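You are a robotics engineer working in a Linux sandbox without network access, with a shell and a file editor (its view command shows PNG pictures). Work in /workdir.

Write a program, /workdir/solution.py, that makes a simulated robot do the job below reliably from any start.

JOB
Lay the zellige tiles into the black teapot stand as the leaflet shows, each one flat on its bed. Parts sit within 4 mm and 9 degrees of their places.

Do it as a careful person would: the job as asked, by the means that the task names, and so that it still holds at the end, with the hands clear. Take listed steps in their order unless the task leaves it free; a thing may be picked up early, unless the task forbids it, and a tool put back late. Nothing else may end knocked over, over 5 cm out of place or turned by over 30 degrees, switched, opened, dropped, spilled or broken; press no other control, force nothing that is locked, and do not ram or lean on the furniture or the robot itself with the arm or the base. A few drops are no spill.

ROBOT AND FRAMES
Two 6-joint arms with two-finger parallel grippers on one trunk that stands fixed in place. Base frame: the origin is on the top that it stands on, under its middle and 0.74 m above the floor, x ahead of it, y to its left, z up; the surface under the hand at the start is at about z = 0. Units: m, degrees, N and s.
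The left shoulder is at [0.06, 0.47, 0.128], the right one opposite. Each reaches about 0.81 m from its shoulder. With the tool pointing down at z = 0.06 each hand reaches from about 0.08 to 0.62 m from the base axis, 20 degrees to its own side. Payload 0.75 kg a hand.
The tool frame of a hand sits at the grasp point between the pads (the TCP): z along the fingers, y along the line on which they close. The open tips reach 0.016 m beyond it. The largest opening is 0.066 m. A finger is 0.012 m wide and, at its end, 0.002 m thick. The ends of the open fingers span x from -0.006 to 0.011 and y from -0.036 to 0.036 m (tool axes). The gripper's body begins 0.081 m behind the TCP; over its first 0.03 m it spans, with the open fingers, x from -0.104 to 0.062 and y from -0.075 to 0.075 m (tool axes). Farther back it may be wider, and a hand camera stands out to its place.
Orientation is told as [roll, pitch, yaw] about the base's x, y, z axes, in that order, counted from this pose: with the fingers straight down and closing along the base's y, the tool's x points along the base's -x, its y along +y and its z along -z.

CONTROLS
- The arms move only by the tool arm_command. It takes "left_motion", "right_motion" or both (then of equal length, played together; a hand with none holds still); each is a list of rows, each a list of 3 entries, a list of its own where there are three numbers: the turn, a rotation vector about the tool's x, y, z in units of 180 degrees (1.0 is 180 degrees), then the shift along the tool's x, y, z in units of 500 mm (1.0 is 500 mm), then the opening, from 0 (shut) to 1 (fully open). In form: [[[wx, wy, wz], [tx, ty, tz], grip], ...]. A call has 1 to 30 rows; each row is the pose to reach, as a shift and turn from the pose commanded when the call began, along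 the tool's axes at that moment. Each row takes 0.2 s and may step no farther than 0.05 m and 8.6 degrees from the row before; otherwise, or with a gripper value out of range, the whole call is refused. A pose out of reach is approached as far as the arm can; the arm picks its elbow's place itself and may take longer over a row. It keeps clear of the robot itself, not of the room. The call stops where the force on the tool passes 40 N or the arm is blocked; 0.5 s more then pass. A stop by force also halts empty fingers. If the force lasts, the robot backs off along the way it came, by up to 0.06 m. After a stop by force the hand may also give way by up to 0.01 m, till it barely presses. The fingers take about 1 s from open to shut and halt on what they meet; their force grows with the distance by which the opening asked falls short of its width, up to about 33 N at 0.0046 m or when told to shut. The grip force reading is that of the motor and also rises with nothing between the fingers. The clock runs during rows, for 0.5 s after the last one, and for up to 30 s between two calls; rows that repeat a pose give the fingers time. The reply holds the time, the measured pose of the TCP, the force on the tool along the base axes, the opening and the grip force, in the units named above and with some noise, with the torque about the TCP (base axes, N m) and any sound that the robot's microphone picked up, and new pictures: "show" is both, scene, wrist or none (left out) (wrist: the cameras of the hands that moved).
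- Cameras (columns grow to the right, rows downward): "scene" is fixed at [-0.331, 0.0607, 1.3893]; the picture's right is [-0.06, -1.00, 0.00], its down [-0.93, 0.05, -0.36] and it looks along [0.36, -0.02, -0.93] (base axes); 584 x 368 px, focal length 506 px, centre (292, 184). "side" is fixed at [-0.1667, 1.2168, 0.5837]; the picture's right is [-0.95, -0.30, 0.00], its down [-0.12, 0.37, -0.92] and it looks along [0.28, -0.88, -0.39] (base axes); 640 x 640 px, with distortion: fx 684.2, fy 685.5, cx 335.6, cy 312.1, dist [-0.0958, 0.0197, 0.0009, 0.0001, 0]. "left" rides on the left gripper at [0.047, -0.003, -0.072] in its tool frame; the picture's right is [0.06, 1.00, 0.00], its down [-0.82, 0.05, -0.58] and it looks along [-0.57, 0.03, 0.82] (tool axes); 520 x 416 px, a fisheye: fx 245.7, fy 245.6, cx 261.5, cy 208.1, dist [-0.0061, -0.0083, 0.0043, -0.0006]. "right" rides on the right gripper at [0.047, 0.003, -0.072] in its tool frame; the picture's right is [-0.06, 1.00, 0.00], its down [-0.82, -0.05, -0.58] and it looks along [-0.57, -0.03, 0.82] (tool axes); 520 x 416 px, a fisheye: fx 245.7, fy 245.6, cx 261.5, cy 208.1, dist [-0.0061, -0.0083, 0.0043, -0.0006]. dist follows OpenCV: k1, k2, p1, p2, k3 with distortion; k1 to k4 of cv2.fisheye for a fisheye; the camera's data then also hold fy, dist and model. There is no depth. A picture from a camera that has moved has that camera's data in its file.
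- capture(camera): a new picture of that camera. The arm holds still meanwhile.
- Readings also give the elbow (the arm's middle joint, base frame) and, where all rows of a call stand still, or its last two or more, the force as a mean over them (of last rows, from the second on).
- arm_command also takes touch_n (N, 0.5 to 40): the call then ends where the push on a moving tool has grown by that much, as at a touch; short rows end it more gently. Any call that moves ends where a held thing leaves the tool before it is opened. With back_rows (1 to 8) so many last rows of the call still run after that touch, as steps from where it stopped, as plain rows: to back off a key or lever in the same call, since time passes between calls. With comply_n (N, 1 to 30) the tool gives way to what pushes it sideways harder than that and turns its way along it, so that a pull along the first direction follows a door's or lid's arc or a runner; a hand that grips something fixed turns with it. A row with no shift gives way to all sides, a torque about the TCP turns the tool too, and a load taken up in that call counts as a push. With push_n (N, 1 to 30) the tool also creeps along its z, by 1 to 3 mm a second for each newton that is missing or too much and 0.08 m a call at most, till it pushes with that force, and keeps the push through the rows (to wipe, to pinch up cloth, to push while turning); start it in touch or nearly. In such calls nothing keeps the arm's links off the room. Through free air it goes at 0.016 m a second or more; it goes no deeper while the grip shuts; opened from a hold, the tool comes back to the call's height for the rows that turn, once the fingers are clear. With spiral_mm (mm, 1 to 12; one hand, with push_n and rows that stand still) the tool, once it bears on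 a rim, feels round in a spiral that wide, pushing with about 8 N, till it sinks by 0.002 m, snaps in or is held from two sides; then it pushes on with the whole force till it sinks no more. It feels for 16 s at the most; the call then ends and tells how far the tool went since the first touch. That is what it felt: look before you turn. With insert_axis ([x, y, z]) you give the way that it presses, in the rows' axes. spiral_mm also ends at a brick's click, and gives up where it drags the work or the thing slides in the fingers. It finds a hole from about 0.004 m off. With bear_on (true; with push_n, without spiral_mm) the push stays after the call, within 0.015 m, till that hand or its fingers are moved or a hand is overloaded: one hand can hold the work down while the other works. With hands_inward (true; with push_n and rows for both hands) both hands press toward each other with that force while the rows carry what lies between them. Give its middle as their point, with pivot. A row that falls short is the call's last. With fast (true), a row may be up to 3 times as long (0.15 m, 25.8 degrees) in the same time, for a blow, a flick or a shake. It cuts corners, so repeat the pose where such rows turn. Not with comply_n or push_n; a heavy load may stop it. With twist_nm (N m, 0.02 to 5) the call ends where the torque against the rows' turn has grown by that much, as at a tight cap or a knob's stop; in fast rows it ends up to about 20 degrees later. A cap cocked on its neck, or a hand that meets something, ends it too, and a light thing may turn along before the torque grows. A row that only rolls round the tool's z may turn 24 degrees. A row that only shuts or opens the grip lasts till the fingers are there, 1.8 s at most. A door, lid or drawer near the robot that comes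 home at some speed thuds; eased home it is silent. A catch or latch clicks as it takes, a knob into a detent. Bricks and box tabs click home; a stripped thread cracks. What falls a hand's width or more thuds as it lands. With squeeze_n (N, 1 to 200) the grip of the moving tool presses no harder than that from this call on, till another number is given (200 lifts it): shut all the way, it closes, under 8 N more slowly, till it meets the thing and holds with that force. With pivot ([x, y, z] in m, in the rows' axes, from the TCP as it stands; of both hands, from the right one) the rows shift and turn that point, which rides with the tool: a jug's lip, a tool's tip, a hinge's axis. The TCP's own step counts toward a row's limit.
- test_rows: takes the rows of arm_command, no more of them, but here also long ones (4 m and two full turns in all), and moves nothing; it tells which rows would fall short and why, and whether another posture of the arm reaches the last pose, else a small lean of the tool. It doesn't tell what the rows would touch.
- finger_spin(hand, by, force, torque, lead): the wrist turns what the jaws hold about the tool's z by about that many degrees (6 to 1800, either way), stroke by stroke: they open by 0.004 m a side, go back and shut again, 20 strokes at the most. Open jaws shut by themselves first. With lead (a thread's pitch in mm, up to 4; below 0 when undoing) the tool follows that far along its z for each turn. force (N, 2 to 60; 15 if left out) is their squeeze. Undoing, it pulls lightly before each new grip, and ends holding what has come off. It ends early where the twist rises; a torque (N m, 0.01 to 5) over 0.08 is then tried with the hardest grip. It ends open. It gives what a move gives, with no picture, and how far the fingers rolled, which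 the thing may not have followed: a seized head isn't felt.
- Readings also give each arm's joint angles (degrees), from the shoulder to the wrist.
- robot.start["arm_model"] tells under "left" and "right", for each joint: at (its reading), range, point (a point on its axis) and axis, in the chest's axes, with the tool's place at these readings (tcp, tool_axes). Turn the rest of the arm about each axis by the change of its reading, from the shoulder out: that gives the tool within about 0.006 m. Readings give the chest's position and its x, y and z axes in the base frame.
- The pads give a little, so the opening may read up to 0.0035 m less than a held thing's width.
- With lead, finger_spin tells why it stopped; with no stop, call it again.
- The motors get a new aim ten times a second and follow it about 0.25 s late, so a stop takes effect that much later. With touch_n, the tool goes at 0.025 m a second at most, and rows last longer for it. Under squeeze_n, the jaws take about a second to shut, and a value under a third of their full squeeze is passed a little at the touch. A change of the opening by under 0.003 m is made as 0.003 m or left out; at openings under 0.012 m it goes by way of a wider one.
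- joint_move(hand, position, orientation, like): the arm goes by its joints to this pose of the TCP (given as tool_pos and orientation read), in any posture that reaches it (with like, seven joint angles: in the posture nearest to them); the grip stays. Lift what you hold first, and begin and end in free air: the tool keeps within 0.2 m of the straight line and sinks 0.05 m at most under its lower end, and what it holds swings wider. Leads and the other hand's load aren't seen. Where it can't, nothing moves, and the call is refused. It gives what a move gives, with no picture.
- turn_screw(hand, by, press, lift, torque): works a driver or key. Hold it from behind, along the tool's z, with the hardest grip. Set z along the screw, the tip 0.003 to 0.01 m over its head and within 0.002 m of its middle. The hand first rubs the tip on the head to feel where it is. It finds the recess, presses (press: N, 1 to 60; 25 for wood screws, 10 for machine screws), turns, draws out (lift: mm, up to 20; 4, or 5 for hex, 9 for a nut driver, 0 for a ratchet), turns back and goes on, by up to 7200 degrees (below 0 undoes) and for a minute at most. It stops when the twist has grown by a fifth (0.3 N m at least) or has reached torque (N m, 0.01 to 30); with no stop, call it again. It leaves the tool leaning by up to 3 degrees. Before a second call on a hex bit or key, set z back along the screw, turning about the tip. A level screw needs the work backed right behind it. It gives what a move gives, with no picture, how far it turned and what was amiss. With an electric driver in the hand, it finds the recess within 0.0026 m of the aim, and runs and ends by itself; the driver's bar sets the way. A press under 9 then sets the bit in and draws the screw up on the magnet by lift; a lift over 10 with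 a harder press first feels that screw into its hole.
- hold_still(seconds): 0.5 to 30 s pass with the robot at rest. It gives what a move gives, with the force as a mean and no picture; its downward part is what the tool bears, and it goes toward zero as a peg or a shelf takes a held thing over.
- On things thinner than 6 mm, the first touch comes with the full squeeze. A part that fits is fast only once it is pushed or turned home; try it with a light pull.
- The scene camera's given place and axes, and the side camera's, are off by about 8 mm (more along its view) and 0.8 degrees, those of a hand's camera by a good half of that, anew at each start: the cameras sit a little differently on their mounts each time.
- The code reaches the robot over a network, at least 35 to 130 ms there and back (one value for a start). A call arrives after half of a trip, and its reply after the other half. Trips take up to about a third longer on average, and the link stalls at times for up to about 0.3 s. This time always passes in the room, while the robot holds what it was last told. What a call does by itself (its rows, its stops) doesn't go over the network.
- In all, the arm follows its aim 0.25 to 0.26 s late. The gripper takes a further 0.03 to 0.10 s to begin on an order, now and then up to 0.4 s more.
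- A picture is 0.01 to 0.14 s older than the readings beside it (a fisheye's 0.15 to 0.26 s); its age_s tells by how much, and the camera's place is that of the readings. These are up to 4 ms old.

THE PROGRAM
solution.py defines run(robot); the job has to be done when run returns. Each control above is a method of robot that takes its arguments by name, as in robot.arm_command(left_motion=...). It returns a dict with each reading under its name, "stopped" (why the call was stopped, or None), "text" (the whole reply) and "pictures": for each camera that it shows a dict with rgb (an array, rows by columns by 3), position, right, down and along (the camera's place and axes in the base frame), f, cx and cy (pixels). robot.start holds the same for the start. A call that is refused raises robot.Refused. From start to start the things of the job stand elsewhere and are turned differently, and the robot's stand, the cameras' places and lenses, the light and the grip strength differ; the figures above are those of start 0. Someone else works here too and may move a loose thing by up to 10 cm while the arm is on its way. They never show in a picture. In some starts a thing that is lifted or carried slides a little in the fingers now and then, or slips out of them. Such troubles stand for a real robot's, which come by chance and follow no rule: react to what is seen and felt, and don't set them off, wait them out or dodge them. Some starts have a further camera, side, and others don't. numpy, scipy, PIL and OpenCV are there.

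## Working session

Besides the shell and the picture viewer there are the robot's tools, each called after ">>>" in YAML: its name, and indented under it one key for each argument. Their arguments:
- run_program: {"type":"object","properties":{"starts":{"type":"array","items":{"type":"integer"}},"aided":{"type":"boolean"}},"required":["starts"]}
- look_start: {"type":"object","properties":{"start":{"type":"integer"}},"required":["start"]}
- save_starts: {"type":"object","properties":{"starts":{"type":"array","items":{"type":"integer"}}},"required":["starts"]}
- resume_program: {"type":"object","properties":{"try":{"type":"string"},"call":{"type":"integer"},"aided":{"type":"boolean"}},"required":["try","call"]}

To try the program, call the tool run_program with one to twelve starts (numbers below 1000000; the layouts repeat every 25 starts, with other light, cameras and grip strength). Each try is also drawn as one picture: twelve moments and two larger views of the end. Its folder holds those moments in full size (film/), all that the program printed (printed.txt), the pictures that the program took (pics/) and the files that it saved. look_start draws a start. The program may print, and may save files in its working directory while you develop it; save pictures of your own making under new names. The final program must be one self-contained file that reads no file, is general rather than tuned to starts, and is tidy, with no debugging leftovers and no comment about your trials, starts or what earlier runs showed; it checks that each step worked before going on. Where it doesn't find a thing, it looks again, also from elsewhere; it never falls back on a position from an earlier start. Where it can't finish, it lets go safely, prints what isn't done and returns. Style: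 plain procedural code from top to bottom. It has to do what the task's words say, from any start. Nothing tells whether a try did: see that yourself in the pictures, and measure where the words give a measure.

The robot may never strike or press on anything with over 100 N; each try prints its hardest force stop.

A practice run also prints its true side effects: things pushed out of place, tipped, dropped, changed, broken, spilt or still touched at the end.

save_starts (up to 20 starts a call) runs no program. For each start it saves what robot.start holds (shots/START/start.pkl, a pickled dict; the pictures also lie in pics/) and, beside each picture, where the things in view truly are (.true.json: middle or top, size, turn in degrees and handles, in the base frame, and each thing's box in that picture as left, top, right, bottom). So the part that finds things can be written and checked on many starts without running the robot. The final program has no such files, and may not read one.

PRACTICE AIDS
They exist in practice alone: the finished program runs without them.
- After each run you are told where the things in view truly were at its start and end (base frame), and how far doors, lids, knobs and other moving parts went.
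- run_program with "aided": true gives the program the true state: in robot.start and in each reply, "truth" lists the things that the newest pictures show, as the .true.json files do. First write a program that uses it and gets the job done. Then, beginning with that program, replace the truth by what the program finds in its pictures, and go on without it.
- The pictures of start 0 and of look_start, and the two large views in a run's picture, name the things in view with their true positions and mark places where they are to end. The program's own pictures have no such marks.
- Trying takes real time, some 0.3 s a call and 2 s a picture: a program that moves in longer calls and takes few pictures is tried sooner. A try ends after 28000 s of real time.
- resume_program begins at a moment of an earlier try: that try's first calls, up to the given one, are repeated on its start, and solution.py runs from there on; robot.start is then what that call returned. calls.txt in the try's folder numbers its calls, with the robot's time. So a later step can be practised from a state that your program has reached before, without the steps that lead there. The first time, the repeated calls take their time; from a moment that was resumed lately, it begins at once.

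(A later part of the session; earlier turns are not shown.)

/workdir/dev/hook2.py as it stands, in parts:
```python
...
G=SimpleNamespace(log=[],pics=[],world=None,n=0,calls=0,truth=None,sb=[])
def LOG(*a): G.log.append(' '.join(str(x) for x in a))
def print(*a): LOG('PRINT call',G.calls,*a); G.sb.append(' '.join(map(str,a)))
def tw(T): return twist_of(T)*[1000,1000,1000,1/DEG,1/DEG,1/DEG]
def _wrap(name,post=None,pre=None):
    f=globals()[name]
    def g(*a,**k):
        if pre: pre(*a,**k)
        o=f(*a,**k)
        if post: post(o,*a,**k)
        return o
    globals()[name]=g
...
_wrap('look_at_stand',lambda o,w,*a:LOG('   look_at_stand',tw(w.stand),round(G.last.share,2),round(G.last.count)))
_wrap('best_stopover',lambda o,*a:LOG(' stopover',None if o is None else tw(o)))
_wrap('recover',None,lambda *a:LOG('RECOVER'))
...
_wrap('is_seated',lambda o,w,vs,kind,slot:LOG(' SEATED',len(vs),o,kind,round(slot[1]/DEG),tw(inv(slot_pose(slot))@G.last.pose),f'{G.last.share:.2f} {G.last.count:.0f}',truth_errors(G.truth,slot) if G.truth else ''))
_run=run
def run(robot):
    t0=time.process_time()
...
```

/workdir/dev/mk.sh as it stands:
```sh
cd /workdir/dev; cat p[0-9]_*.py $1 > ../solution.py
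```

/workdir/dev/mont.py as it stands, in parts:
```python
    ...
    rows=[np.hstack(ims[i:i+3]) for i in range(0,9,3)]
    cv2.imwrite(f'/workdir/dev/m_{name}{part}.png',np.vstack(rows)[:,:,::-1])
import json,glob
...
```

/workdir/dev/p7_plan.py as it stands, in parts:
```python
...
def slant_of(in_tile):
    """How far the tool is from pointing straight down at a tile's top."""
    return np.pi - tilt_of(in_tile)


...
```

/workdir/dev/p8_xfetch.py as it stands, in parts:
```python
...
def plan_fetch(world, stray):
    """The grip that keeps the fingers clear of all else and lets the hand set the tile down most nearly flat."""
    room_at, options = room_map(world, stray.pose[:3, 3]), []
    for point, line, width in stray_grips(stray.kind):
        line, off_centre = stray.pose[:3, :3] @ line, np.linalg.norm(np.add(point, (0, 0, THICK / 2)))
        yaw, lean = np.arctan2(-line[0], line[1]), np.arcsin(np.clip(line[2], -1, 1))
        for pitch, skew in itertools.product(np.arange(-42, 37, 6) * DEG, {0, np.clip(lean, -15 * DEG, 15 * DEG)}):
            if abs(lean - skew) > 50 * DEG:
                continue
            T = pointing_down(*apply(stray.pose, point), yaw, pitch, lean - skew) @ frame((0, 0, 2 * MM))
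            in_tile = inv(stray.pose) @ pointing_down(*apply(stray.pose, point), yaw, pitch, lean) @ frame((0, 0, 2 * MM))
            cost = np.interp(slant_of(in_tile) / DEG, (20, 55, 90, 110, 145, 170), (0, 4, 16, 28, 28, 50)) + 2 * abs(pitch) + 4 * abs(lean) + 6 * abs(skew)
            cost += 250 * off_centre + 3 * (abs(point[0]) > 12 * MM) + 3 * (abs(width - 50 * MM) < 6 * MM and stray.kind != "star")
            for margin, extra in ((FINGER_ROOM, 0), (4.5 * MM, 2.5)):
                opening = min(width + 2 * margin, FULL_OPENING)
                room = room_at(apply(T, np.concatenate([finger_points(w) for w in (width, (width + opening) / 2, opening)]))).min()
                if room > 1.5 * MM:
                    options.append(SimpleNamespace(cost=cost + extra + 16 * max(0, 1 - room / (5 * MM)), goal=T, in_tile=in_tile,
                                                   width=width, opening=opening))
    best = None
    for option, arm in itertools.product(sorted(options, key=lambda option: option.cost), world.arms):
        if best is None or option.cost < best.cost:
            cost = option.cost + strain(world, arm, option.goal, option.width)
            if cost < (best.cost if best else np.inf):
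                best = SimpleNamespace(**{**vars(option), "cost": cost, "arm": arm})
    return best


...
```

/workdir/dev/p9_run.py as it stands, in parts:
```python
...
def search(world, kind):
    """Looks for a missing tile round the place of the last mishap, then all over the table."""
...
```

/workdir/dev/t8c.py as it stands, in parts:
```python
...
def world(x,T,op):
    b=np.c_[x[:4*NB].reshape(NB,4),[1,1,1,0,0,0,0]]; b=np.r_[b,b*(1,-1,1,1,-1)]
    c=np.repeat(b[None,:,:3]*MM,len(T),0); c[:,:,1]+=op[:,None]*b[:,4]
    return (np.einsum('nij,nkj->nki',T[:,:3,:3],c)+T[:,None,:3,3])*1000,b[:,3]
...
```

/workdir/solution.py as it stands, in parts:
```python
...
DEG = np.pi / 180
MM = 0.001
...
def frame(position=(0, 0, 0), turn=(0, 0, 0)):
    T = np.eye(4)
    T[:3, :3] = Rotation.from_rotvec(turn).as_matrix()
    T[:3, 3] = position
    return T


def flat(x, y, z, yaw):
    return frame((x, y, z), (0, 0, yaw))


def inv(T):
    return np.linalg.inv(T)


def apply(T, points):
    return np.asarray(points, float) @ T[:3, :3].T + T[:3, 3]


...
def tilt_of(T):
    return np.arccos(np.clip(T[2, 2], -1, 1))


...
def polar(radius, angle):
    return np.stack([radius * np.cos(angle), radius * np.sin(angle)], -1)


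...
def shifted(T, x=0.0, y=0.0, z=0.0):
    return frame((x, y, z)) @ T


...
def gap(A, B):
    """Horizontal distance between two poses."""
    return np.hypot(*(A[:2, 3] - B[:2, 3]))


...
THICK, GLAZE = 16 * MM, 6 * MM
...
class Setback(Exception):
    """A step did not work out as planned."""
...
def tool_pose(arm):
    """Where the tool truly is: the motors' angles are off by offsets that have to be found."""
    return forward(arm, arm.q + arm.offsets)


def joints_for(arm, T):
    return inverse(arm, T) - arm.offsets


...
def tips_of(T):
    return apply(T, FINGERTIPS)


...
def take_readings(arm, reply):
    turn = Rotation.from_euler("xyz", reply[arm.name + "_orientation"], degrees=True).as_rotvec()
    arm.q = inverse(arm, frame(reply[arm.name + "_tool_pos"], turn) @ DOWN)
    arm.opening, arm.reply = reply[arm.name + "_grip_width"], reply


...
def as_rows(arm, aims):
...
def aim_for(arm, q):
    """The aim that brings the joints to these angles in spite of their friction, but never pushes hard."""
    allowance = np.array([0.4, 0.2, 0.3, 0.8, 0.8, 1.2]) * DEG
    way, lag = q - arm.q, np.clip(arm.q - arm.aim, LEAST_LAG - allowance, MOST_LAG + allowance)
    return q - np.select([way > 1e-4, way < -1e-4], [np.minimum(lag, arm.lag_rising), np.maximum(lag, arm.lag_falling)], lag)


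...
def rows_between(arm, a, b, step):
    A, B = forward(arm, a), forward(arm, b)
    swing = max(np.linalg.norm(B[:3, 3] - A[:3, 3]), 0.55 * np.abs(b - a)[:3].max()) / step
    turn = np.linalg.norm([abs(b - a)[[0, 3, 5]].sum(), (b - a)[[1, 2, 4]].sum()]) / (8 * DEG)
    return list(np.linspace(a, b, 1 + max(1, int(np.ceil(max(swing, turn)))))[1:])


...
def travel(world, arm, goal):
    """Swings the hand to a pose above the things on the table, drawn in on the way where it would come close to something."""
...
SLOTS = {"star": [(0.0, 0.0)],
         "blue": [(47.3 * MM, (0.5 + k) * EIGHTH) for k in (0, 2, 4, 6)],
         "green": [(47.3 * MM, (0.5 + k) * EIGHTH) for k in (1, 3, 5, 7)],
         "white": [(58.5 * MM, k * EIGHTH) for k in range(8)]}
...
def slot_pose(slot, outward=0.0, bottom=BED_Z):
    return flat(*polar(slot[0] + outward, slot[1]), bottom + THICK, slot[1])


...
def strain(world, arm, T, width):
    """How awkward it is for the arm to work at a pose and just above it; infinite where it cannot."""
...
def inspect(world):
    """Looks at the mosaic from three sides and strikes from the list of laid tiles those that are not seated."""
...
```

```bash
cd /workdir/dev; python3 - <<'EOF'
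def sub(f,a,b):
    f='/workdir/dev/'+f; s=open(f).read(); assert a in s,(f,a); open(f,'w').write(s.replace(a,b,1))
sub('p8_xfetch.py','''            for margin, extra in''','''            if slant_of(in_tile) > 95 * DEG and stray.kind != "star":
                # It will be set on edge, where it only stands if it is on a long side.
                cost += 20 * abs(in_tile[0, 2]) / np.hypot(*in_tile[:2, 2] + 1e-9)
            for margin, extra in''')
sub('hook.py','''_run=run
''','''_wrap('search',None,lambda w,k:LOG('SEARCH',k,w.mishap))
_wrap('rescue',lambda o,*a:LOG(' rescue ->',o),lambda w,k,s,*a:LOG(' rescue',k,np.array(s)*1000))
def near_truth(c):
    T=[t for g in G.pics[-6:] for t in (g['truth'] or []) if 'tile' in t['name']]
    if not T: return ''
    st=[t for g in G.pics[-6:] for t in g['truth'] if 'stand' in t['name']]
    off=np.r_[np.array(st[-1]['centre'][:2])-G.world.stand[:2,3],0] if st else 0
    t=min(T[::-1],key=lambda t:np.linalg.norm(t['centre']-off-c)); return f"truth {t['name'][:4]} err {(c+off-t['centre'])*1000} tilt {t['tilt']}"
def _fs(o,ev,kind,place):
    c=apply(o.pose,(0,0,-THICK/2)); LOG('   stray',kind,c*1000,f'r {gap(frame(c),G.world.stand)*1000:.0f} tilt {tilt_of(o.pose)/DEG:.0f} score {o.score*1e6:.0f} share {o.share:.2f}',near_truth(c) if o.share>.3 else '')
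    w=G.world; G.pics[-1].setdefault('strays',[]).append(dict(kind=kind,pose=o.pose,share=o.share,n=len(ev),place=place,loose=[(t.kind,t.pose) for t in w.loose]))
_wrap('fit_stray',_fs)
_wrap('plan_fetch',lambda j,w,s:(LOG('FETCH',None if j is None else f'{j.arm.name} cost {j.cost:.1f} w {j.width*1000:.0f} open {j.opening*1000:.0f} tool {slant_of(j.goal)/DEG:.0f} slant {slant_of(j.in_tile)/DEG:.0f} at {tips_of(j.in_tile)*1000}'),G.pics[-1].update(fetch=(s.kind,s.pose))))
_wrap('put_down',None,lambda w,a:LOG(' put_down opening',round(a.opening*1000,1)))
_pl=play
def play(arm,aims,**k):
    try: return _pl(arm,aims,**k)
    except Setback: LOG('  PLAYFAIL q-aim',(arm.q-aims[-1])/DEG,'q',arm.q/DEG,len(aims),arm.reply['text'][:100].replace('\\n',' ')); raise
_run=run
''')
sub('hook.py',"LOG(' stopover',None if o is None else tw(o))","LOG(' stopover',None if o is None else (tips_of(o)*1000,round(slant_of(o)/DEG),round(tilt_of(o@a[1].load.pose)/DEG)))")
EOF
cat > inject.py <<'EOF'

# ======== dev: injected drops
MODE='__MODE__'
G.rng=None; G.drops=0; G.last_dropped=-1
class Done(BaseException): pass
_lay=lay
def lay(world,arm):
    if G.rng is None: G.rng=np.random.default_rng(int(abs(world.robot.start['left_tool_pos'][0]*1e4+world.robot.start['right_tool_pos'][1]*1e5)))
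    rng,load=G.rng,arm.load
    if MODE=='star':
        if G.drops>=5: _lay(world,arm); inspect(world); raise Done()
    elif G.last_dropped==len(world.laid) or rng.random()>(0.5 if load.kind=='white' else 0.35) or G.drops>=7: return _lay(world,arm)
    G.drops+=1; G.last_dropped=len(world.laid)
    for _ in range(300):
        u=rng.random()
        if u<0.25:
            free=[s for s in SLOTS[load.kind] if s not in world.laid]; slot=free[rng.integers(len(free))]
            goal=world.stand@slot_pose(slot,12*MM*rng.random(),48*MM)@flat(0,0,0,rng.normal()*.15)@inv(load.pose)
        else:
            p=world.stand[:2,3]+polar(0.125*np.sqrt(rng.random()) if u<.6 else rng.uniform(.098,.125),rng.random()*6.28)
            goal=flat(*p,0.066+0.015*rng.random(),rng.random()*6.28)@inv(load.pose)
        way=goal[:2,3]-tool_pose(arm)[:2,3]; way/=np.linalg.norm(way)
        if all(strain(world,arm,shifted(goal,*(d*way)),load.width)<2 for d in (-.09,0,.05)): break
    arm.task=goal; LOG('INJECT',load.kind,'r',round(gap(goal,world.stand)*1000))
    if rng.random()<0.3: travel(world,arm,goal); arm.grip=min(1,(load.width+0.014)/0.066); play(arm,[arm.aim]*3)
    else:
        travel(world,arm,shifted(goal,*(-0.09*way)))
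        aims=rows_between(arm,arm.aim,aim_for(arm,joints_for(arm,shifted(goal,*(0.05*way)))),32*MM)
        rows=as_rows(arm,aims); k=max(0,round(len(aims)*0.09/0.14)-1)
        for r in rows[arm.name+'_motion'][k:]: r[2]=min(1,(load.width+0.014)/0.066)
        arm.grip=r[2]
        take_readings(arm,arm.robot.arm_command(**rows)); arm.aim=aims[-1]
        if arm.reply['stopped']: arm.aim=arm.q-(arm.lag_rising+arm.lag_falling)/2
    arm.load=None
    raise Setback('injected')
_run0=_run
def _run(robot):
    try: _run0(robot)
    except Done: pass
EOF
cat > mki.sh <<'EOF'
cd /workdir/dev; sed "s/__MODE__/$1/" inject.py | cat hook.py - > hook2.py; sh mk.sh hook2.py
EOF
timeout 550 python3 t22.py 1,9,22,27; sh mki.sh star; python3 -c "import ast;ast.parse(open('../solution.py').read())"
```

```text
1 white true 180 r 137 || tilt 176 cost 35 w52+7 tool 30 rel 40 rest 106 (0.8s 2.2s) || tilt 90 cost 16 w16+8 tool 0 rel 50 rest 40 (0.6s 0.7s)
9 white true 180 r 149 || tilt 177 cost 45 w52+7 tool 30 rel 40 rest 108 (0.8s 2.1s) || tilt 90 cost 16 w16+8 tool 0 rel 50 rest 40 (0.6s 0.7s)
22 white true 180 r 149 || tilt 179 cost 34 w52+7 tool 36 rel 40 rest 105 (0.7s 2.3s) || tilt 90 cost 16 w16+8 tool 0 rel 50 rest 40 (0.6s 0.7s)
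27 white true 180 r 141 || tilt 177 cost 48 w52+5 tool 42 rel 40 rest 100 (0.8s 2.1s) || tilt 90 cost 16 w16+8 tool 0 rel 50 rest 40 (0.6s 0.7s)
```

>>> run_program:
  starts: [13,26,52]
  aided: true

```text
start 13: the program ran to its end; ended at 729 s after 452 calls; force stops 0; side effects: none; picture: runs/024_start13/film.png
truly, at the start (base frame, m): teapot stand middle [0.333, -0.002, 0.013], turned -73.0 degrees; star tile middle [0.142, 0.1, 0.008], turned 67.0 degrees; petal tile middle [0.248, 0.256, 0.008], turned -106.0 degrees; diamond tile middle [0.152, 0.306, 0.008], turned 28.0 degrees; diamond tile middle [0.324, 0.255, 0.008], turned 13.0 degrees; petal tile middle [0.076, 0.18, 0.008], turned -164.0 degrees; diamond tile middle [0.357, -0.35, 0.008], turned -107.0 degrees; diamond tile middle [0.078, -0.345, 0.008], turned 152.0 degrees; diamond tile middle [0.466, 0.224, 0.008], turned 27.0 degrees; petal tile middle [0.13, -0.003, 0.008], turned 107.0 degrees; diamond tile middle [0.185, 0.212, 0.008], turned 165.0 degrees; petal tile middle [0.548, 0.407, 0.008], turned 126.0 degrees; diamond tile middle [0.319, -0.184, 0.008], turned -174.0 degrees; diamond tile middle [0.194, -0.322, 0.008], turned -115.0 degrees; petal tile middle [0.3, -0.322, 0.008], turned -28.0 degrees; petal tile middle [0.226, -0.198, 0.008], turned -79.0 degrees
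truly, at the end (base frame, m): teapot stand middle [0.333, -0.002, 0.013], turned -73.0 degrees; star tile middle [0.334, -0.003, 0.025], turned -73.0 degrees; petal tile middle [0.248, 0.256, 0.008], turned -106.0 degrees; diamond tile middle [0.152, 0.306, 0.008], turned 28.0 degrees; diamond tile middle [0.324, 0.255, 0.008], turned 13.0 degrees; petal tile middle [0.076, 0.18, 0.008], turned -164.0 degrees; diamond tile middle [0.357, -0.35, 0.008], turned -107.0 degrees; diamond tile middle [0.078, -0.345, 0.008], turned 152.0 degrees; diamond tile middle [0.466, 0.224, 0.008], turned 27.0 degrees; petal tile middle [0.13, -0.003, 0.008], turned 107.0 degrees; diamond tile middle [0.185, 0.212, 0.008], turned 165.0 degrees; petal tile middle [0.548, 0.407, 0.008], turned 126.0 degrees; diamond tile middle [0.319, -0.184, 0.008], turned -174.0 degrees; diamond tile middle [0.194, -0.322, 0.008], turned -115.0 degrees; petal tile middle [0.3, -0.322, 0.008], turned -28.0 degrees; petal tile middle [0.226, -0.198, 0.008], turned -79.0 degrees
laid 1 cpu 96 setbacks 6

start 26: the program ran to its end; ended at 805 s after 493 calls; force stops 0; side effects: none; picture: runs/024_start26/film.png
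truly, at the start (base frame, m): teapot stand middle [0.29, -0.035, 0.013], turned -86.0 degrees; star tile middle [0.108, -0.058, 0.008], turned 139.0 degrees; petal tile middle [0.2, 0.226, 0.008], turned -172.0 degrees; diamond tile middle [0.384, 0.498, 0.008], turned -40.0 degrees; diamond tile middle [0.237, 0.445, 0.008], turned 57.0 degrees; petal tile middle [0.404, 0.144, 0.008], turned 86.0 degrees; diamond tile middle [0.421, -0.266, 0.008], turned 13.0 degrees; diamond tile middle [0.312, -0.335, 0.008], turned -171.0 degrees; diamond tile middle [0.333, 0.144, 0.008], turned 5.0 degrees; petal tile middle [0.225, -0.282, 0.008], turned 123.0 degrees; diamond tile middle [0.217, 0.159, 0.008], turned -11.0 degrees; petal tile middle [0.35, 0.277, 0.008], turned 117.0 degrees; diamond tile middle [0.14, -0.277, 0.008], turned 19.0 degrees; diamond tile middle [0.339, -0.27, 0.008], turned -37.0 degrees; petal tile middle [0.435, -0.343, 0.008], turned -32.0 degrees; petal tile middle [0.452, -0.472, 0.008], turned 176.0 degrees
truly, at the end (base frame, m): teapot stand middle [0.29, -0.035, 0.013], turned -86.0 degrees; star tile middle [0.291, -0.036, 0.025], turned 3.0 degrees; petal tile middle [0.2, 0.226, 0.008], turned -172.0 degrees; diamond tile middle [0.384, 0.498, 0.008], turned -40.0 degrees; diamond tile middle [0.237, 0.445, 0.008], turned 57.0 degrees; petal tile middle [0.404, 0.144, 0.008], turned 86.0 degrees; diamond tile middle [0.421, -0.266, 0.008], turned 13.0 degrees; diamond tile middle [0.312, -0.335, 0.008], turned -171.0 degrees; diamond tile middle [0.333, 0.144, 0.008], turned 5.0 degrees; petal tile middle [0.225, -0.282, 0.008], turned 123.0 degrees; diamond tile middle [0.217, 0.159, 0.008], turned -11.0 degrees; petal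 tile middle [0.35, 0.277, 0.008], turned 117.0 degrees; diamond tile middle [0.14, -0.277, 0.008], turned 19.0 degrees; diamond tile middle [0.339, -0.27, 0.008], turned -37.0 degrees; petal tile middle [0.435, -0.343, 0.008], turned -32.0 degrees; petal tile middle [0.452, -0.472, 0.008], turned 176.0 degrees
laid 1 cpu 93 setbacks 6

start 52: the program ran to its end; ended at 965 s after 572 calls; force stops 0; side effects: none; picture: runs/024_start52/film.png
truly, at the start (base frame, m): teapot stand middle [0.285, 0.0, 0.013], turned -90.0 degrees; star tile middle [0.276, -0.221, 0.008], turned 91.0 degrees; petal tile middle [0.298, 0.162, 0.008], turned 24.0 degrees; diamond tile middle [0.168, -0.141, 0.008], turned -8.0 degrees; diamond tile middle [0.199, 0.322, 0.008], turned -31.0 degrees; petal tile middle [0.179, 0.145, 0.008], turned 50.0 degrees; diamond tile middle [0.432, -0.436, 0.008], turned -158.0 degrees; diamond tile middle [0.228, -0.33, 0.008], turned -127.0 degrees; diamond tile middle [0.338, 0.364, 0.008], turned 74.0 degrees; petal tile middle [0.092, -0.102, 0.008], turned -69.0 degrees; diamond tile middle [0.432, -0.007, 0.008], turned -132.0 degrees; petal tile middle [0.16, 0.241, 0.008], turned -154.0 degrees; diamond tile middle [0.388, -0.206, 0.008], turned -68.0 degrees; diamond tile middle [0.294, -0.348, 0.008], turned -113.0 degrees; petal tile middle [0.354, -0.135, 0.008], turned -16.0 degrees; petal tile middle [0.323, -0.505, 0.008], turned -150.0 degrees
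truly, at the end (base frame, m): teapot stand middle [0.285, 0.0, 0.013], turned -90.0 degrees; star tile middle [0.285, 0.001, 0.025], turned 0.0 degrees; petal tile middle [0.298, 0.162, 0.008], turned 24.0 degrees; diamond tile middle [0.168, -0.141, 0.008], turned -8.0 degrees; diamond tile middle [0.199, 0.322, 0.008], turned -31.0 degrees; petal tile middle [0.179, 0.145, 0.008], turned 50.0 degrees; diamond tile middle [0.432, -0.436, 0.008], turned -158.0 degrees; diamond tile middle [0.228, -0.33, 0.008], turned -127.0 degrees; diamond tile middle [0.338, 0.364, 0.008], turned 74.0 degrees; petal tile middle [0.092, -0.102, 0.008], turned -69.0 degrees; diamond tile middle [0.432, -0.007, 0.008], turned -132.0 degrees; petal tile middle [0.16, 0.241, 0.008], turned -154.0 degrees; diamond tile middle [0.388, -0.206, 0.008], turned -68.0 degrees; diamond tile middle [0.294, -0.348, 0.008], turned -113.0 degrees; petal tile middle [0.354, -0.135, 0.008], turned -16.0 degrees; petal tile middle [0.323, -0.505, 0.008], turned -150.0 degrees
laid 1 cpu 136 setbacks 6
```

```bash
cd /workdir; cat > dev/ev.sh <<'EOF'
for d in /workdir/runs/$1; do echo "== $(basename $d)"; grep -E "INJECT|PRINT|STOP|NOTE|FETCH|stray.*truth|rescue ->|put_down|PLAYFAIL|Traceback|SEATED . False" $d/log.txt | grep -v injected | cut -c1-${2:-170}; done
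EOF
sh dev/ev.sh '024*'
```

```text
== 024_start13
INJECT star r 102
   stray star [223.4  74.4  18.8] r 128 tilt 30 score 3849 share 0.60 truth star err [-1.9  0.6 -2.2] tilt 33
   stray star [223.1  74.2  18.5] r 128 tilt 31 score 3843 share 0.60 truth star err [-2.2  0.4 -2.5] tilt 33
   stray star [223.1  74.1  16.9] r 128 tilt 26 score 3846 share 0.57 truth star err [-2.3  0.2 -4.1] tilt 33
   stray star [224.5  74.9  20.9] r 127 tilt 28 score 8985 share 0.89 truth star err [-0.8  1.1 -0.1] tilt 33
   stray star [224.7  75.2  20.5] r 127 tilt 28 score 8991 share 0.88 truth star err [-0.6  1.4 -0.5] tilt 33
   stray star [224.8  74.8  20.6] r 127 tilt 28 score 8983 share 0.89 truth star err [-0.5  1.  -0.4] tilt 33
FETCH left cost 0.6 w 50 open 65 tool 7 slant 22 at [ 0.3  0.7 -9.9]
 put_down opening 51.9
 rescue -> True
 rescue -> True
 rescue -> True
INJECT star r 111
   stray star [323.5 114.7  25. ] r 115 tilt 52 score 6440 share 0.81 truth star err [0.2 0.9 0. ] tilt 53
   stray star [323.4 114.8  24.7] r 115 tilt 51 score 6397 share 0.80 truth star err [ 0.1  1.  -0.3] tilt 53
   stray star [323.1 114.7  25. ] r 115 tilt 51 score 6424 share 0.80 truth star err [-0.2  0.9  0. ] tilt 53
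FETCH left cost 1.4 w 50 open 65 tool 30 slant 22 at [ 0.3  0.7 -9.9]
 put_down opening 51.9
 rescue -> True
 rescue -> True
INJECT star r 44
   stray star [313.9  42.3  31.2] r 45 tilt 8 score 10075 share 0.94 truth star err [-0.4  0.5  0.2] tilt 13
   stray star [313.9  42.1  31.1] r 44 tilt 8 score 10086 share 0.94 truth star err [-0.4  0.3  0.1] tilt 13
   stray star [313.9  42.   31. ] r 44 tilt 8 score 10087 share 0.94 truth star err [-0.4  0.2 -0. ] tilt 13
FETCH right cost 0.6 w 50 open 65 tool 8 slant 3 at [ -0.1  -0.  -10. ]
 put_down opening 50.5
 rescue -> True
 rescue -> True
INJECT star r 109
   stray star [ 217.7 -128.     6.9] r 168 tilt 176 score 3003 share 3.23 truth star err [-0.7 -0.8 -1.1] tilt 180
   stray star [ 217.9 -127.7    6.9] r 168 tilt 175 score 3016 share 3.22 truth star err [-0.4 -0.5 -1.1] tilt 180
   stray star [ 217.6 -126.9    7.4] r 168 tilt 177 score 3873 share 3.98 truth star err [-0.7  0.3 -0.6] tilt 180
   stray star [ 218.1 -133.4   -9.1] r 172 tilt 179 score 2126 share 21.26 truth star err [ -0.2  -6.2 -17.1] tilt 180
   stray star [ 217.7 -127.1    7.8] r 168 tilt 177 score 3822 share 3.94 truth star err [-0.6  0.1 -0.2] tilt 180
FETCH right cost 30.3 w 50 open 65 tool 36 slant 142 at [-1.1 -0.5 -8.9]
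 put_down opening 51.1
  NOTE call 379 right hand out of reach, approached as far as the arm can row 1 (row 1: the arm would meet the robot's body; short by 0.008 m and 0.0 degrees)
  PLAYFAIL q-aim [ 0.5 -3.9 -1.8  1.6  4.3 -4.3] q [ 95.   31.4  91.3 -39.3  81.9 -48.9] 6 time: 634.2 left_tool_pos: [0.3058, 0.4556, 0.2579] left_orientation: [-2.3, -2
PRINT call 379 the right arm did not get there: out of reach
 put_down opening 50.2
 rescue -> True
INJECT star r 60
  STOP call 404 stopped in row 5 (right hand): the held thing left the tool; the commanded pose is now the measured one | {'left_tool_pos': [0.3058, 0.4556, 0.2579], 'lef
  PLAYFAIL q-aim [   5.9   -4.4    8.5    0.1   -4.  -113.1] q [79.7 28.3 83.6 -0.6 65.6 43. ] 20 time: 668.2 left_tool_pos: [0.3058, 0.4556, 0.2579] left_orientation: [-
PRINT call 404 the right arm did not get there: stopped in row 5 (right hand): the held thing left the tool; the commanded pose is now the measured one
 rescue -> True
== 024_start26
INJECT star r 4
   stray star [296.5 -40.3  25.8] r 4 tilt 0 score 10521 share 0.98 truth star err [-0.2  0.   0.8] tilt 0
   stray star [296.6 -40.3  25.8] r 4 tilt 0 score 10451 share 0.97 truth star err [-0.1  0.1  0.8] tilt 0
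   stray star [296.7 -40.5  25.6] r 4 tilt 0 score 10493 share 0.97 truth star err [ 0.  -0.1  0.6] tilt 0
FETCH right cost 0.0 w 50 open 65 tool 0 slant 0 at [ -0.   0. -10.]
 put_down opening 50.5
 rescue -> True
 rescue -> True
INJECT star r 11
   stray star [305.4 -41.   25.9] r 13 tilt 0 score 10249 share 0.95 truth star err [0.7 0.4 0.9] tilt 0
   stray star [305.3 -40.9  25.8] r 13 tilt 0 score 10222 share 0.95 truth star err [0.6 0.5 0.8] tilt 0
   stray star [305.1 -40.9  25.8] r 12 tilt 0 score 10240 share 0.95 truth star err [0.4 0.5 0.8] tilt 0
FETCH right cost 0.0 w 50 open 65 tool 0 slant 0 at [ -0.  -0. -10.]
 put_down opening 50.2
 rescue -> True
 rescue -> True
PRINT call 207 the star tile is not where it was
 rescue -> True
INJECT star r 10
   stray star [284.7 -36.5  25.7] r 9 tilt 2 score 8463 share 0.86 truth star err [-0.  -0.1  0.7] tilt 0
   stray star [284.7 -36.5  26. ] r 9 tilt 2 score 8463 share 0.86 truth star err [ 0.  -0.1  1. ] tilt 0
   stray star [284.5 -36.2  26. ] r 9 tilt 0 score 8479 share 0.86 truth star err [-0.2  0.2  1. ] tilt 0
   stray star [284.9 -36.5  26.3] r 9 tilt 0 score 10617 share 0.99 truth star err [ 0.2 -0.1  1.3] tilt 0
   stray star [284.9 -36.5  26. ] r 9 tilt 1 score 10654 share 0.99 truth star err [ 0.2 -0.1  1. ] tilt 0
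   stray star [285.3 -36.4  25.8] r 8 tilt 0 score 10671 share 0.99 truth star err [ 0.6 -0.1  0.8] tilt 0
FETCH right cost 0.0 w 50 open 65 tool 0 slant 0 at [  0.  -0. -10.]
 put_down opening 51.3
 rescue -> True
 rescue -> True
 rescue -> True
INJECT star r 98
   stray star [229.7  31.5  35.2] r 96 tilt 0 score 11630 share 1.09 truth star err [1.  1.9 1.2] tilt 0
   stray star [229.5  31.5  35.3] r 96 tilt 0 score 11632 share 1.09 truth star err [0.9 1.9 1.3] tilt 0
   stray star [229.4  31.5  35.6] r 96 tilt 0 score 11630 share 1.09 truth star err [0.7 1.9 1.6] tilt 0
FETCH right cost 0.0 w 50 open 65 tool 0 slant 0 at [  0.   0. -10.]
 put_down opening 50.8
 rescue -> True
 rescue -> True
INJECT star r 68
   stray star [282.2  29.9  35.3] r 71 tilt 0 score 11479 share 1.08 truth star err [1.5 1.3 1.3] tilt 0
   stray star [282.1  29.9  35.6] r 71 tilt 0 score 11497 share 1.08 truth star err [1.4 1.3 1.6] tilt 0
   stray star [282.2  29.9  35.3] r 71 tilt 0 score 11462 share 1.07 truth star err [1.5 1.2 1.3] tilt 0
FETCH left cost 0.0 w 50 open 65 tool 0 slant 0 at [ -0.   0. -10.]
 put_down opening 50.8
 rescue -> True
 rescue -> True
== 024_start52
INJECT star r 118
   stray star [ 270.  -133.2    9.9] r 135 tilt 0 score 9084 share 1.01 truth star err [-1.4  0.6  1.9] tilt 0
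   stray star [ 270.1 -133.4    9.9] r 135 tilt 0 score 9081 share 1.01 truth star err [-1.3  0.4  1.9] tilt 0
   stray star [ 269.8 -133.     9.8] r 135 tilt 0 score 9073 share 1.01 truth star err [-1.7  0.9  1.8] tilt 0
   stray star [ 271.4 -134.     8.8] r 136 tilt 0 score 9209 share 0.83 truth star err [-0.1 -0.2  0.8] tilt 0
   stray star [ 271.4 -134.2    8.6] r 136 tilt 0 score 9207 share 0.83 truth star err [-0.1 -0.3  0.6] tilt 0
   stray star [ 270.9 -134.6    8.8] r 136 tilt 0 score 9217 share 0.83 truth star err [-0.6 -0.7  0.8] tilt 0
FETCH right cost 0.0 w 50 open 65 tool 0 slant 0 at [ -0.   0. -10.]
 put_down opening 52.0
 rescue -> True
 rescue -> True
 rescue -> True
INJECT star r 123
   stray star [197.5 -68.8  23.6] r 116 tilt 50 score 8483 share 1.02 truth star err [-0.9  0.1 -1.4] tilt 52
   stray star [197.6 -68.7  23.4] r 116 tilt 49 score 8499 share 1.01 truth star err [-0.8  0.1 -1.6] tilt 52
   stray star [197.6 -68.8  23.6] r 116 tilt 50 score 8491 share 1.01 truth star err [-0.9  0.1 -1.4] tilt 52
FETCH right cost 1.2 w 50 open 65 tool 30 slant 19 at [ 0.3  0.6 -9.9]
 put_down opening 52.4
 rescue -> True
 rescue -> True
INJECT star r 31
   stray star [254.6  -1.8  25.2] r 36 tilt 0 score 9104 share 0.82 truth star err [0.1 0.1 0.2] tilt 0
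   stray star [254.3  -2.   25.6] r 36 tilt 1 score 9105 share 0.82 truth star err [-0.1 -0.1  0.6] tilt 0
   stray star [254.8  -1.9  25.9] r 36 tilt 0 score 9108 share 0.82 truth star err [ 0.3 -0.   0.9] tilt 0
FETCH right cost 1.3 w 50 open 65 tool 18 slant 18 at [-0.2  0.6 -7.4]
 put_down opening 51.7
 rescue -> True
 rescue -> True
INJECT star r 109
   stray star [211.3 -80.3  26.1] r 113 tilt 59 score 6608 share 1.12 truth star err [-1.2 -0.5 -1.9] tilt 61
   stray star [211.3 -79.9  26.5] r 113 tilt 58 score 6638 share 1.12 truth star err [-1.2 -0.  -1.5] tilt 61
   stray star [218.5 -78.7  12.9] r 107 tilt 4 score 3447 share 0.65 truth star err [  6.    1.2 -15.1] tilt 61
   stray star [211.1 -80.   26.9] r 113 tilt 59 score 7982 share 1.05 truth star err [-1.4 -0.1 -1.1] tilt 61
   stray star [210.9 -79.9  26.8] r 113 tilt 58 score 7926 share 1.04 truth star err [-1.5 -0.1 -1.2] tilt 61
   stray star [210.8 -79.2  25.5] r 112 tilt 61 score 7696 share 1.05 truth star err [-1.7  0.7 -2.5] tilt 61
FETCH right cost 3.2 w 50 open 65 tool 35 slant 27 at [ 0.3 -0.8 -9.8]
 put_down opening 52.0
 rescue -> True
 rescue -> True
 rescue -> True
INJECT star r 113
   stray star [ 252.2 -170.9   -7.6] r 175 tilt 179 score 1881 share 18.81 truth star err [ -3.2  -2.1 -15.6] tilt 180
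   stray star [ 253.3 -168.9    6.9] r 173 tilt 173 score 2606 share 2.94 truth star err [-2.2 -0.  -1.1] tilt 180
   stray star [ 253.6 -168.3    8.9] r 172 tilt 177 score 2656 share 2.60 truth star err [-1.8  0.6  0.9] tilt 180
   stray star [ 253.6 -167.9   -7.3] r 172 tilt 179 score 2428 share 24.28 truth star err [ -1.8   1.  -15.3] tilt 180
   stray star [ 253.6 -168.7    6.7] r 173 tilt 175 score 3412 share 3.95 truth star err [-1.9  0.1 -1.3] tilt 180
   stray star [ 253.9 -168.7    8.1] r 173 tilt 175 score 3449 share 3.63 truth star err [-1.6  0.2  0.1] tilt 180
FETCH right cost 30.1 w 50 open 65 tool 30 slant 145 at [-0.4 -1.  -8.9]
  STOP call 484 stopped in row 8 (right hand): the held thing left the tool; the commanded pose is now the measured one | {'left_tool_pos': [0.2851, 0.4508, 0.2633], 'lef
  PLAYFAIL q-aim [-0.1  1.5  1.   0.  -0.3 -0.4] q [43.  28.5 93.3 24.6 77.5 45.1] 8 time: 826.5 left_tool_pos: [0.2851, 0.4508, 0.2633] left_orientation: [-5.6, 1.8, 2.2
PRINT call 484 the right arm did not get there: stopped in row 8 (right hand): the held thing left the tool; the commanded pose is now the measured one
   stray star [ 252.4 -175.4    8.3] r 180 tilt 178 score 3526 share 3.66 truth star err [-2.1  0.4  0.3] tilt 180
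   stray star [ 252.6 -175.3    7.8] r 179 tilt 179 score 3541 share 3.66 truth star err [-1.9  0.6 -0.2] tilt 180
   stray star [ 252.4 -175.6    8.2] r 180 tilt 176 score 3512 share 3.69 truth star err [-2.1  0.2  0.2] tilt 180
FETCH left cost 30.0 w 50 open 65 tool 36 slant 145 at [ 1.1  0.4 -8.9]
 put_down opening 49.6
 rescue -> True
 rescue -> True
```

```bash
cd /workdir; awk '/FETCH right cost 30.3/{f=1} f&&n++<42' runs/024_start13/log.txt | cut -c1-150; echo; awk '/FETCH right cost 30.1/{f=1} f&&n++<9' runs/024_start52/log.txt | cut -c1-150;  awk '/FETCH left cost 30.0/{f=1} f&&n++<18' runs/024_start52/log.txt | cut -c1-150
```

```text
FETCH right cost 30.3 w 50 open 65 tool 36 slant 142 at [-1.1 -0.5 -8.9]
    settle z 26.1 True 1 [ 0.5 -0.3 -1.1 -0.4 -0.1  0.4] F [0.0, 0.0, 2.0]
  pic 85 call 371 t=618 right tips [ 225.4 -134.8   27. ] open 63.6
    settle z 15.6 True 1 [-0.1  0.6  1.9  0.5  0.5 -0.4] F [-0.4, -0.8, 1.5]
    settle z 8.3 True 1 [ 0.   0.9  0.3  0.7 -0.4 -0.1] F [-0.7, -1.3, 2.8]
  pic 86 call 375 t=624 right tips [ 217.2 -125.7    7.9] open 51.1
 put_down opening 51.1
 stopover None
 stopover (array([ 169. , -119.6,   27.2]), 45, 97)
  NOTE call 379 right hand out of reach, approached as far as the arm can row 1 (row 1: the arm would meet the robot's body; short by 0.008 m and 0.0 
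  PLAYFAIL q-aim [ 0.5 -3.9 -1.8  1.6  4.3 -4.3] q [ 95.   31.4  91.3 -39.3  81.9 -48.9] 6 time: 634.2 left_tool_pos: [0.3058, 0.4556, 0.2579] left_or
PRINT call 379 the right arm did not get there: out of reach
RECOVER
 put_down opening 50.2
 stopover None
 stopover (array([139.6, -89. ,  27.2]), 45, 97)
    settle z 37.2 True 1 [ 0.  -0.4  1.5 -0.5  0.1  0. ] F [0.7, 0.2, 2.1]
    settle z 27.7 True 1 [ 0.6  1.1  1.2  0.6 -0.1  0.1] F [-0.2, -5.9, 3.6]
SEARCH star [ 0.1 -0.1]
 rescue star [139.6 -89. ]
  pic 87 call 393 t=656 right tips [139.8 -89.6 165.4] open 65.0
 rescue -> True
PLAN star right cost 0.0 [125.7 -59.9  16.6] yaw 2 w 50 pitch 0 lean 0 direct True room 28
  pic 88 call 396 t=659 right tips [124.6 -59.9  48.5] open 65.0
    settle z 24.5 True 1 [-0.5 -1.  -0.2 -0.1 -0.   0.2] F [-1.4, 0.7, 2.2]
  pic 89 call 399 t=661 right tips [125.7 -58.7  24.5] open 65.0
    settle z 20.4 True 0 [-0.4 -1.  -4.2 -0.  -0.   0. ] F [-0.8, 0.1, 3.0]
    settle z 6.4 True 1 [-0.   0.2  0.1 -0.2 -0.1 -0. ] F [1.3, 0.2, 2.1]
 take True [ 0.  -0.  -0.8 -0.   0.1  0. ] 50.5
INJECT star r 60
  STOP call 404 stopped in row 5 (right hand): the held thing left the tool; the commanded pose is now the measured one | {'left_tool_pos': [0.3058, 0
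  PLAYFAIL q-aim [   5.9   -4.4    8.5    0.1   -4.  -113.1] q [79.7 28.3 83.6 -0.6 65.6 43. ] 20 time: 668.2 left_tool_pos: [0.3058, 0.4556, 0.2579] 
PRINT call 404 the right arm did not get there: stopped in row 5 (right hand): the held thing left the tool; the commanded pose is now the measured on
RECOVER
SEARCH star [ 0.1 -0.1]
 rescue star [134.  -51.9]
  pic 90 call 411 t=676 right tips [133.4 -52.6 163.1] open 65.5
 rescue -> True
PLAN star right cost 0.0 [117.5 -73.   16.5] yaw 19 w 50 pitch 0 lean 0 direct True room 23
  pic 91 call 414 t=679 right tips [118.6 -73.   48.8] open 65.5
    settle z 24.5 True 1 [ 0.3  0.2  0.9  0.3 -0.2 -0.3] F [0.5, -0.2, 1.3]
  pic 92 call 417 t=681 right tips [117.  -72.9  23.3] open 65.5

FETCH right cost 30.1 w 50 open 65 tool 30 slant 145 at [-0.4 -1.  -8.9]
    settle z 27.9 True 1 [-0.9  1.4  0.4  0.2  0.2  0.3] F [1.3, 0.9, 1.0]
  pic 111 call 479 t=819 right tips [ 264.  -173.2   27.3] open 66.0
    settle z 16.6 True 1 [ 0.5 -1.8 -0.6  0.2  0.4 -0.2] F [1.6, 0.2, 2.0]
    settle z 8.8 True 1 [ 0.9  0.2  0.2 -0.2 -0.1 -0.5] F [1.3, 0.9, 2.4]
  pic 112 call 483 t=824 right tips [ 251.3 -169.     7.3] open 51.0
  STOP call 484 stopped in row 8 (right hand): the held thing left the tool; the commanded pose is now the measured one | {'left_tool_pos': [0.2851, 0
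  PLAYFAIL q-aim [-0.1  1.5  1.   0.  -0.3 -0.4] q [43.  28.5 93.3 24.6 77.5 45.1] 8 time: 826.5 left_tool_pos: [0.2851, 0.4508, 0.2633] left_orientat
PRINT call 484 the right arm did not get there: stopped in row 8 (right hand): the held thing left the tool; the commanded pose is now the measured on
FETCH left cost 30.0 w 50 open 65 tool 36 slant 145 at [ 1.1  0.4 -8.9]
    settle z 26.4 True 4 [-0.7  0.3 -2.6  0.9 -0.2 -0. ] F [2.2, -12.8, -1.9]
  pic 119 call 516 t=882 left tips [ 247.4 -165.3   29.1] open 66.0
    settle z 15.9 True 2 [-1.2  1.  -0.3  0.3  0.3  0.1] F [-1.0, 2.7, -2.2]
    settle z 8.6 True 3 [ 0.6 -1.1  0.5 -0.5 -0.2 -0.2] F [-1.6, 1.7, -2.0]
  pic 120 call 523 t=892 left tips [ 253.4 -177.2    9.7] open 49.6
 put_down opening 49.6
 stopover None
 stopover (array([109. ,  90.4,  27.5]), 45, 100)
    settle z 37.5 True 1 [ 1.1  1.6 -0.2 -0.1  0.   0.3] F [0.5, 1.3, 0.7]
    settle z 28.0 True 1 [-0.   0.6 -1.  -0.5  0.4 -0.3] F [1.1, 0.5, 1.5]
 rescue -> True
SEARCH star [0.1 0.1]
 rescue star [109.   90.4]
  pic 121 call 536 t=919 left tips [108.9  91.  159.4] open 66.0
 rescue -> True
PLAN star left cost 0.0 [81.9 97.9 17. ] yaw 1 w 50 pitch 0 lean 0 direct True room 30
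  pic 122 call 539 t=922 left tips [82.5 96.1 49.9] open 66.0
```

```bash
cd /workdir; cat > dev/slides.py <<'EOF'
import glob,re,sys
for d in sorted(sum((glob.glob('/workdir/runs/'+p) for p in sys.argv[1:]),[])):
    try: L=open(d+'/log.txt').read().split('\n')
    except: continue
    kind=None;n=0;o=[];t=0
    for l in L:
        if l.startswith('PLAN'): kind=l.split()[1]
        m=re.search(r't=(\d+)',l)
        if m: t=m.group(1)
        if l.startswith(' take True') or l.startswith('FETCH'): n+=1
        if 'held d' in l:
            v=[float(x) for x in re.search(r'\[(.*?)\]',l).group(1).split()]
            if abs(v[2])>1.2: o.append(f'{kind}#{n}@{t}:{v[2]:+.1f}')
        if 'STOP' in l and 'left the tool' in l: o.append(f'OUT {kind}#{n}@{t}')
    print(d[14:],n,' '.join(o))
EOF
python3 dev/slides.py '01[5-9]*' '02*'
```

```text
018_start1 0 
018_start2 0 
018_start3 0 
018_start5 0 
019_start0 19 blue#2@168:+1.9 green#7@394:+3.3 white#11@555:+4.8 white#15@746:-1.8 white#16@778:+2.6 white#17@872:+2.5 white#18@996:+3.6
019_start12 20 blue#4@296:+2.8 green#7@421:+1.9 green#11@583:+3.2 white#14@710:+3.4 white#15@753:+2.4
019_start16 0 
019_start2 17 blue#4@277:+5.3 white#11@568:+6.1
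019_start5 21 blue#3@254:+4.0 blue#3@263:-4.3 white#17@835:-2.3
019_start7 18 blue#4@319:-4.8 blue#4@338:+4.6 blue#6@421:+2.6 green#7@466:+3.1 white#13@714:-1.6 white#15@801:+3.9 white#17@900:-1.8
020_start1 18 blue#4@259:+1.5 blue#4@266:-1.5 green#7@424:+1.5 white#18@898:-1.5 white#18@902:+1.5
020_start10 21 star#1@138:-1.5 green#12@588:+1.5 green#12@595:-1.5 white#20@914:-1.5
020_start11 17 blue#2@183:+1.5 green#7@411:+1.5 green#7@416:-1.5 white#14@716:-1.5 white#17@844:-1.5
020_start13 1 OUT star#1@125
020_start14 18 white#18@965:-1.5 white#18@968:+1.5
020_start15 20 blue#3@269:-1.5 white#13@709:-1.5 white#13@713:+1.5
020_start16 20 blue#2@214:-1.5 blue#2@223:+1.5
020_start3 18 blue#2@195:+3.0 green#10@542:+1.5 green#10@551:-1.5 white#14@707:-1.5 white#15@745:-1.5 white#16@795:-1.5 white#17@827:-1.5 white#17@831:+1.5
020_start4 20 green#8@413:-1.5 white#14@646:-1.5 white#15@695:-1.5
020_start6 19 OUT star#0@138 star#1@170:+1.5 green#7@446:+1.5 green#8@485:+3.0 white#17@880:+1.5 white#17@883:-1.5 white#19@948:-1.5
020_start8 10 blue#4@278:+1.5 green#10@649:+4.4
020_start9 17 blue#2@286:+1.5 blue#2@290:-1.5 blue#3@323:+1.5 white#13@746:-1.5 white#17@905:+1.5 white#17@914:-1.5
021_start26 1 OUT star#1@133
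021_start27 0 
021_start28 6 
021_start30 0 
021_start31 9 
021_start34 0 
021_start36 11 
021_start38 18 blue#2@194:+1.5 blue#2@198:-1.5 green#10@561:+1.5
021_start42 6 
021_start43 0 
023_start26 17 blue#2@178:+1.5 green#9@524:+3.0
023_start27 6 
023_start30 18 OUT star#0@171 blue#5@362:-1.6 green#9@552:-1.5 green#9@560:+1.5
023_start31 12 blue#2@201:+1.5 blue#2@203:-1.5 green#7@401:+1.5 green#7@405:-1.5 green#9@491:+1.3 green#9@496:-1.3
023_start34 18 blue#6@398:+3.0 green#7@439:+1.5 green#7@443:-1.5 green#7@447:+1.5 green#8@484:+3.0 green#11@613:+1.5 green#11@618:-1.5 green#11@620:+1.5
023_start43 14 
024_start13 10 OUT star#9@661
024_start26 11 
024_start52 12 OUT star#10@824
```

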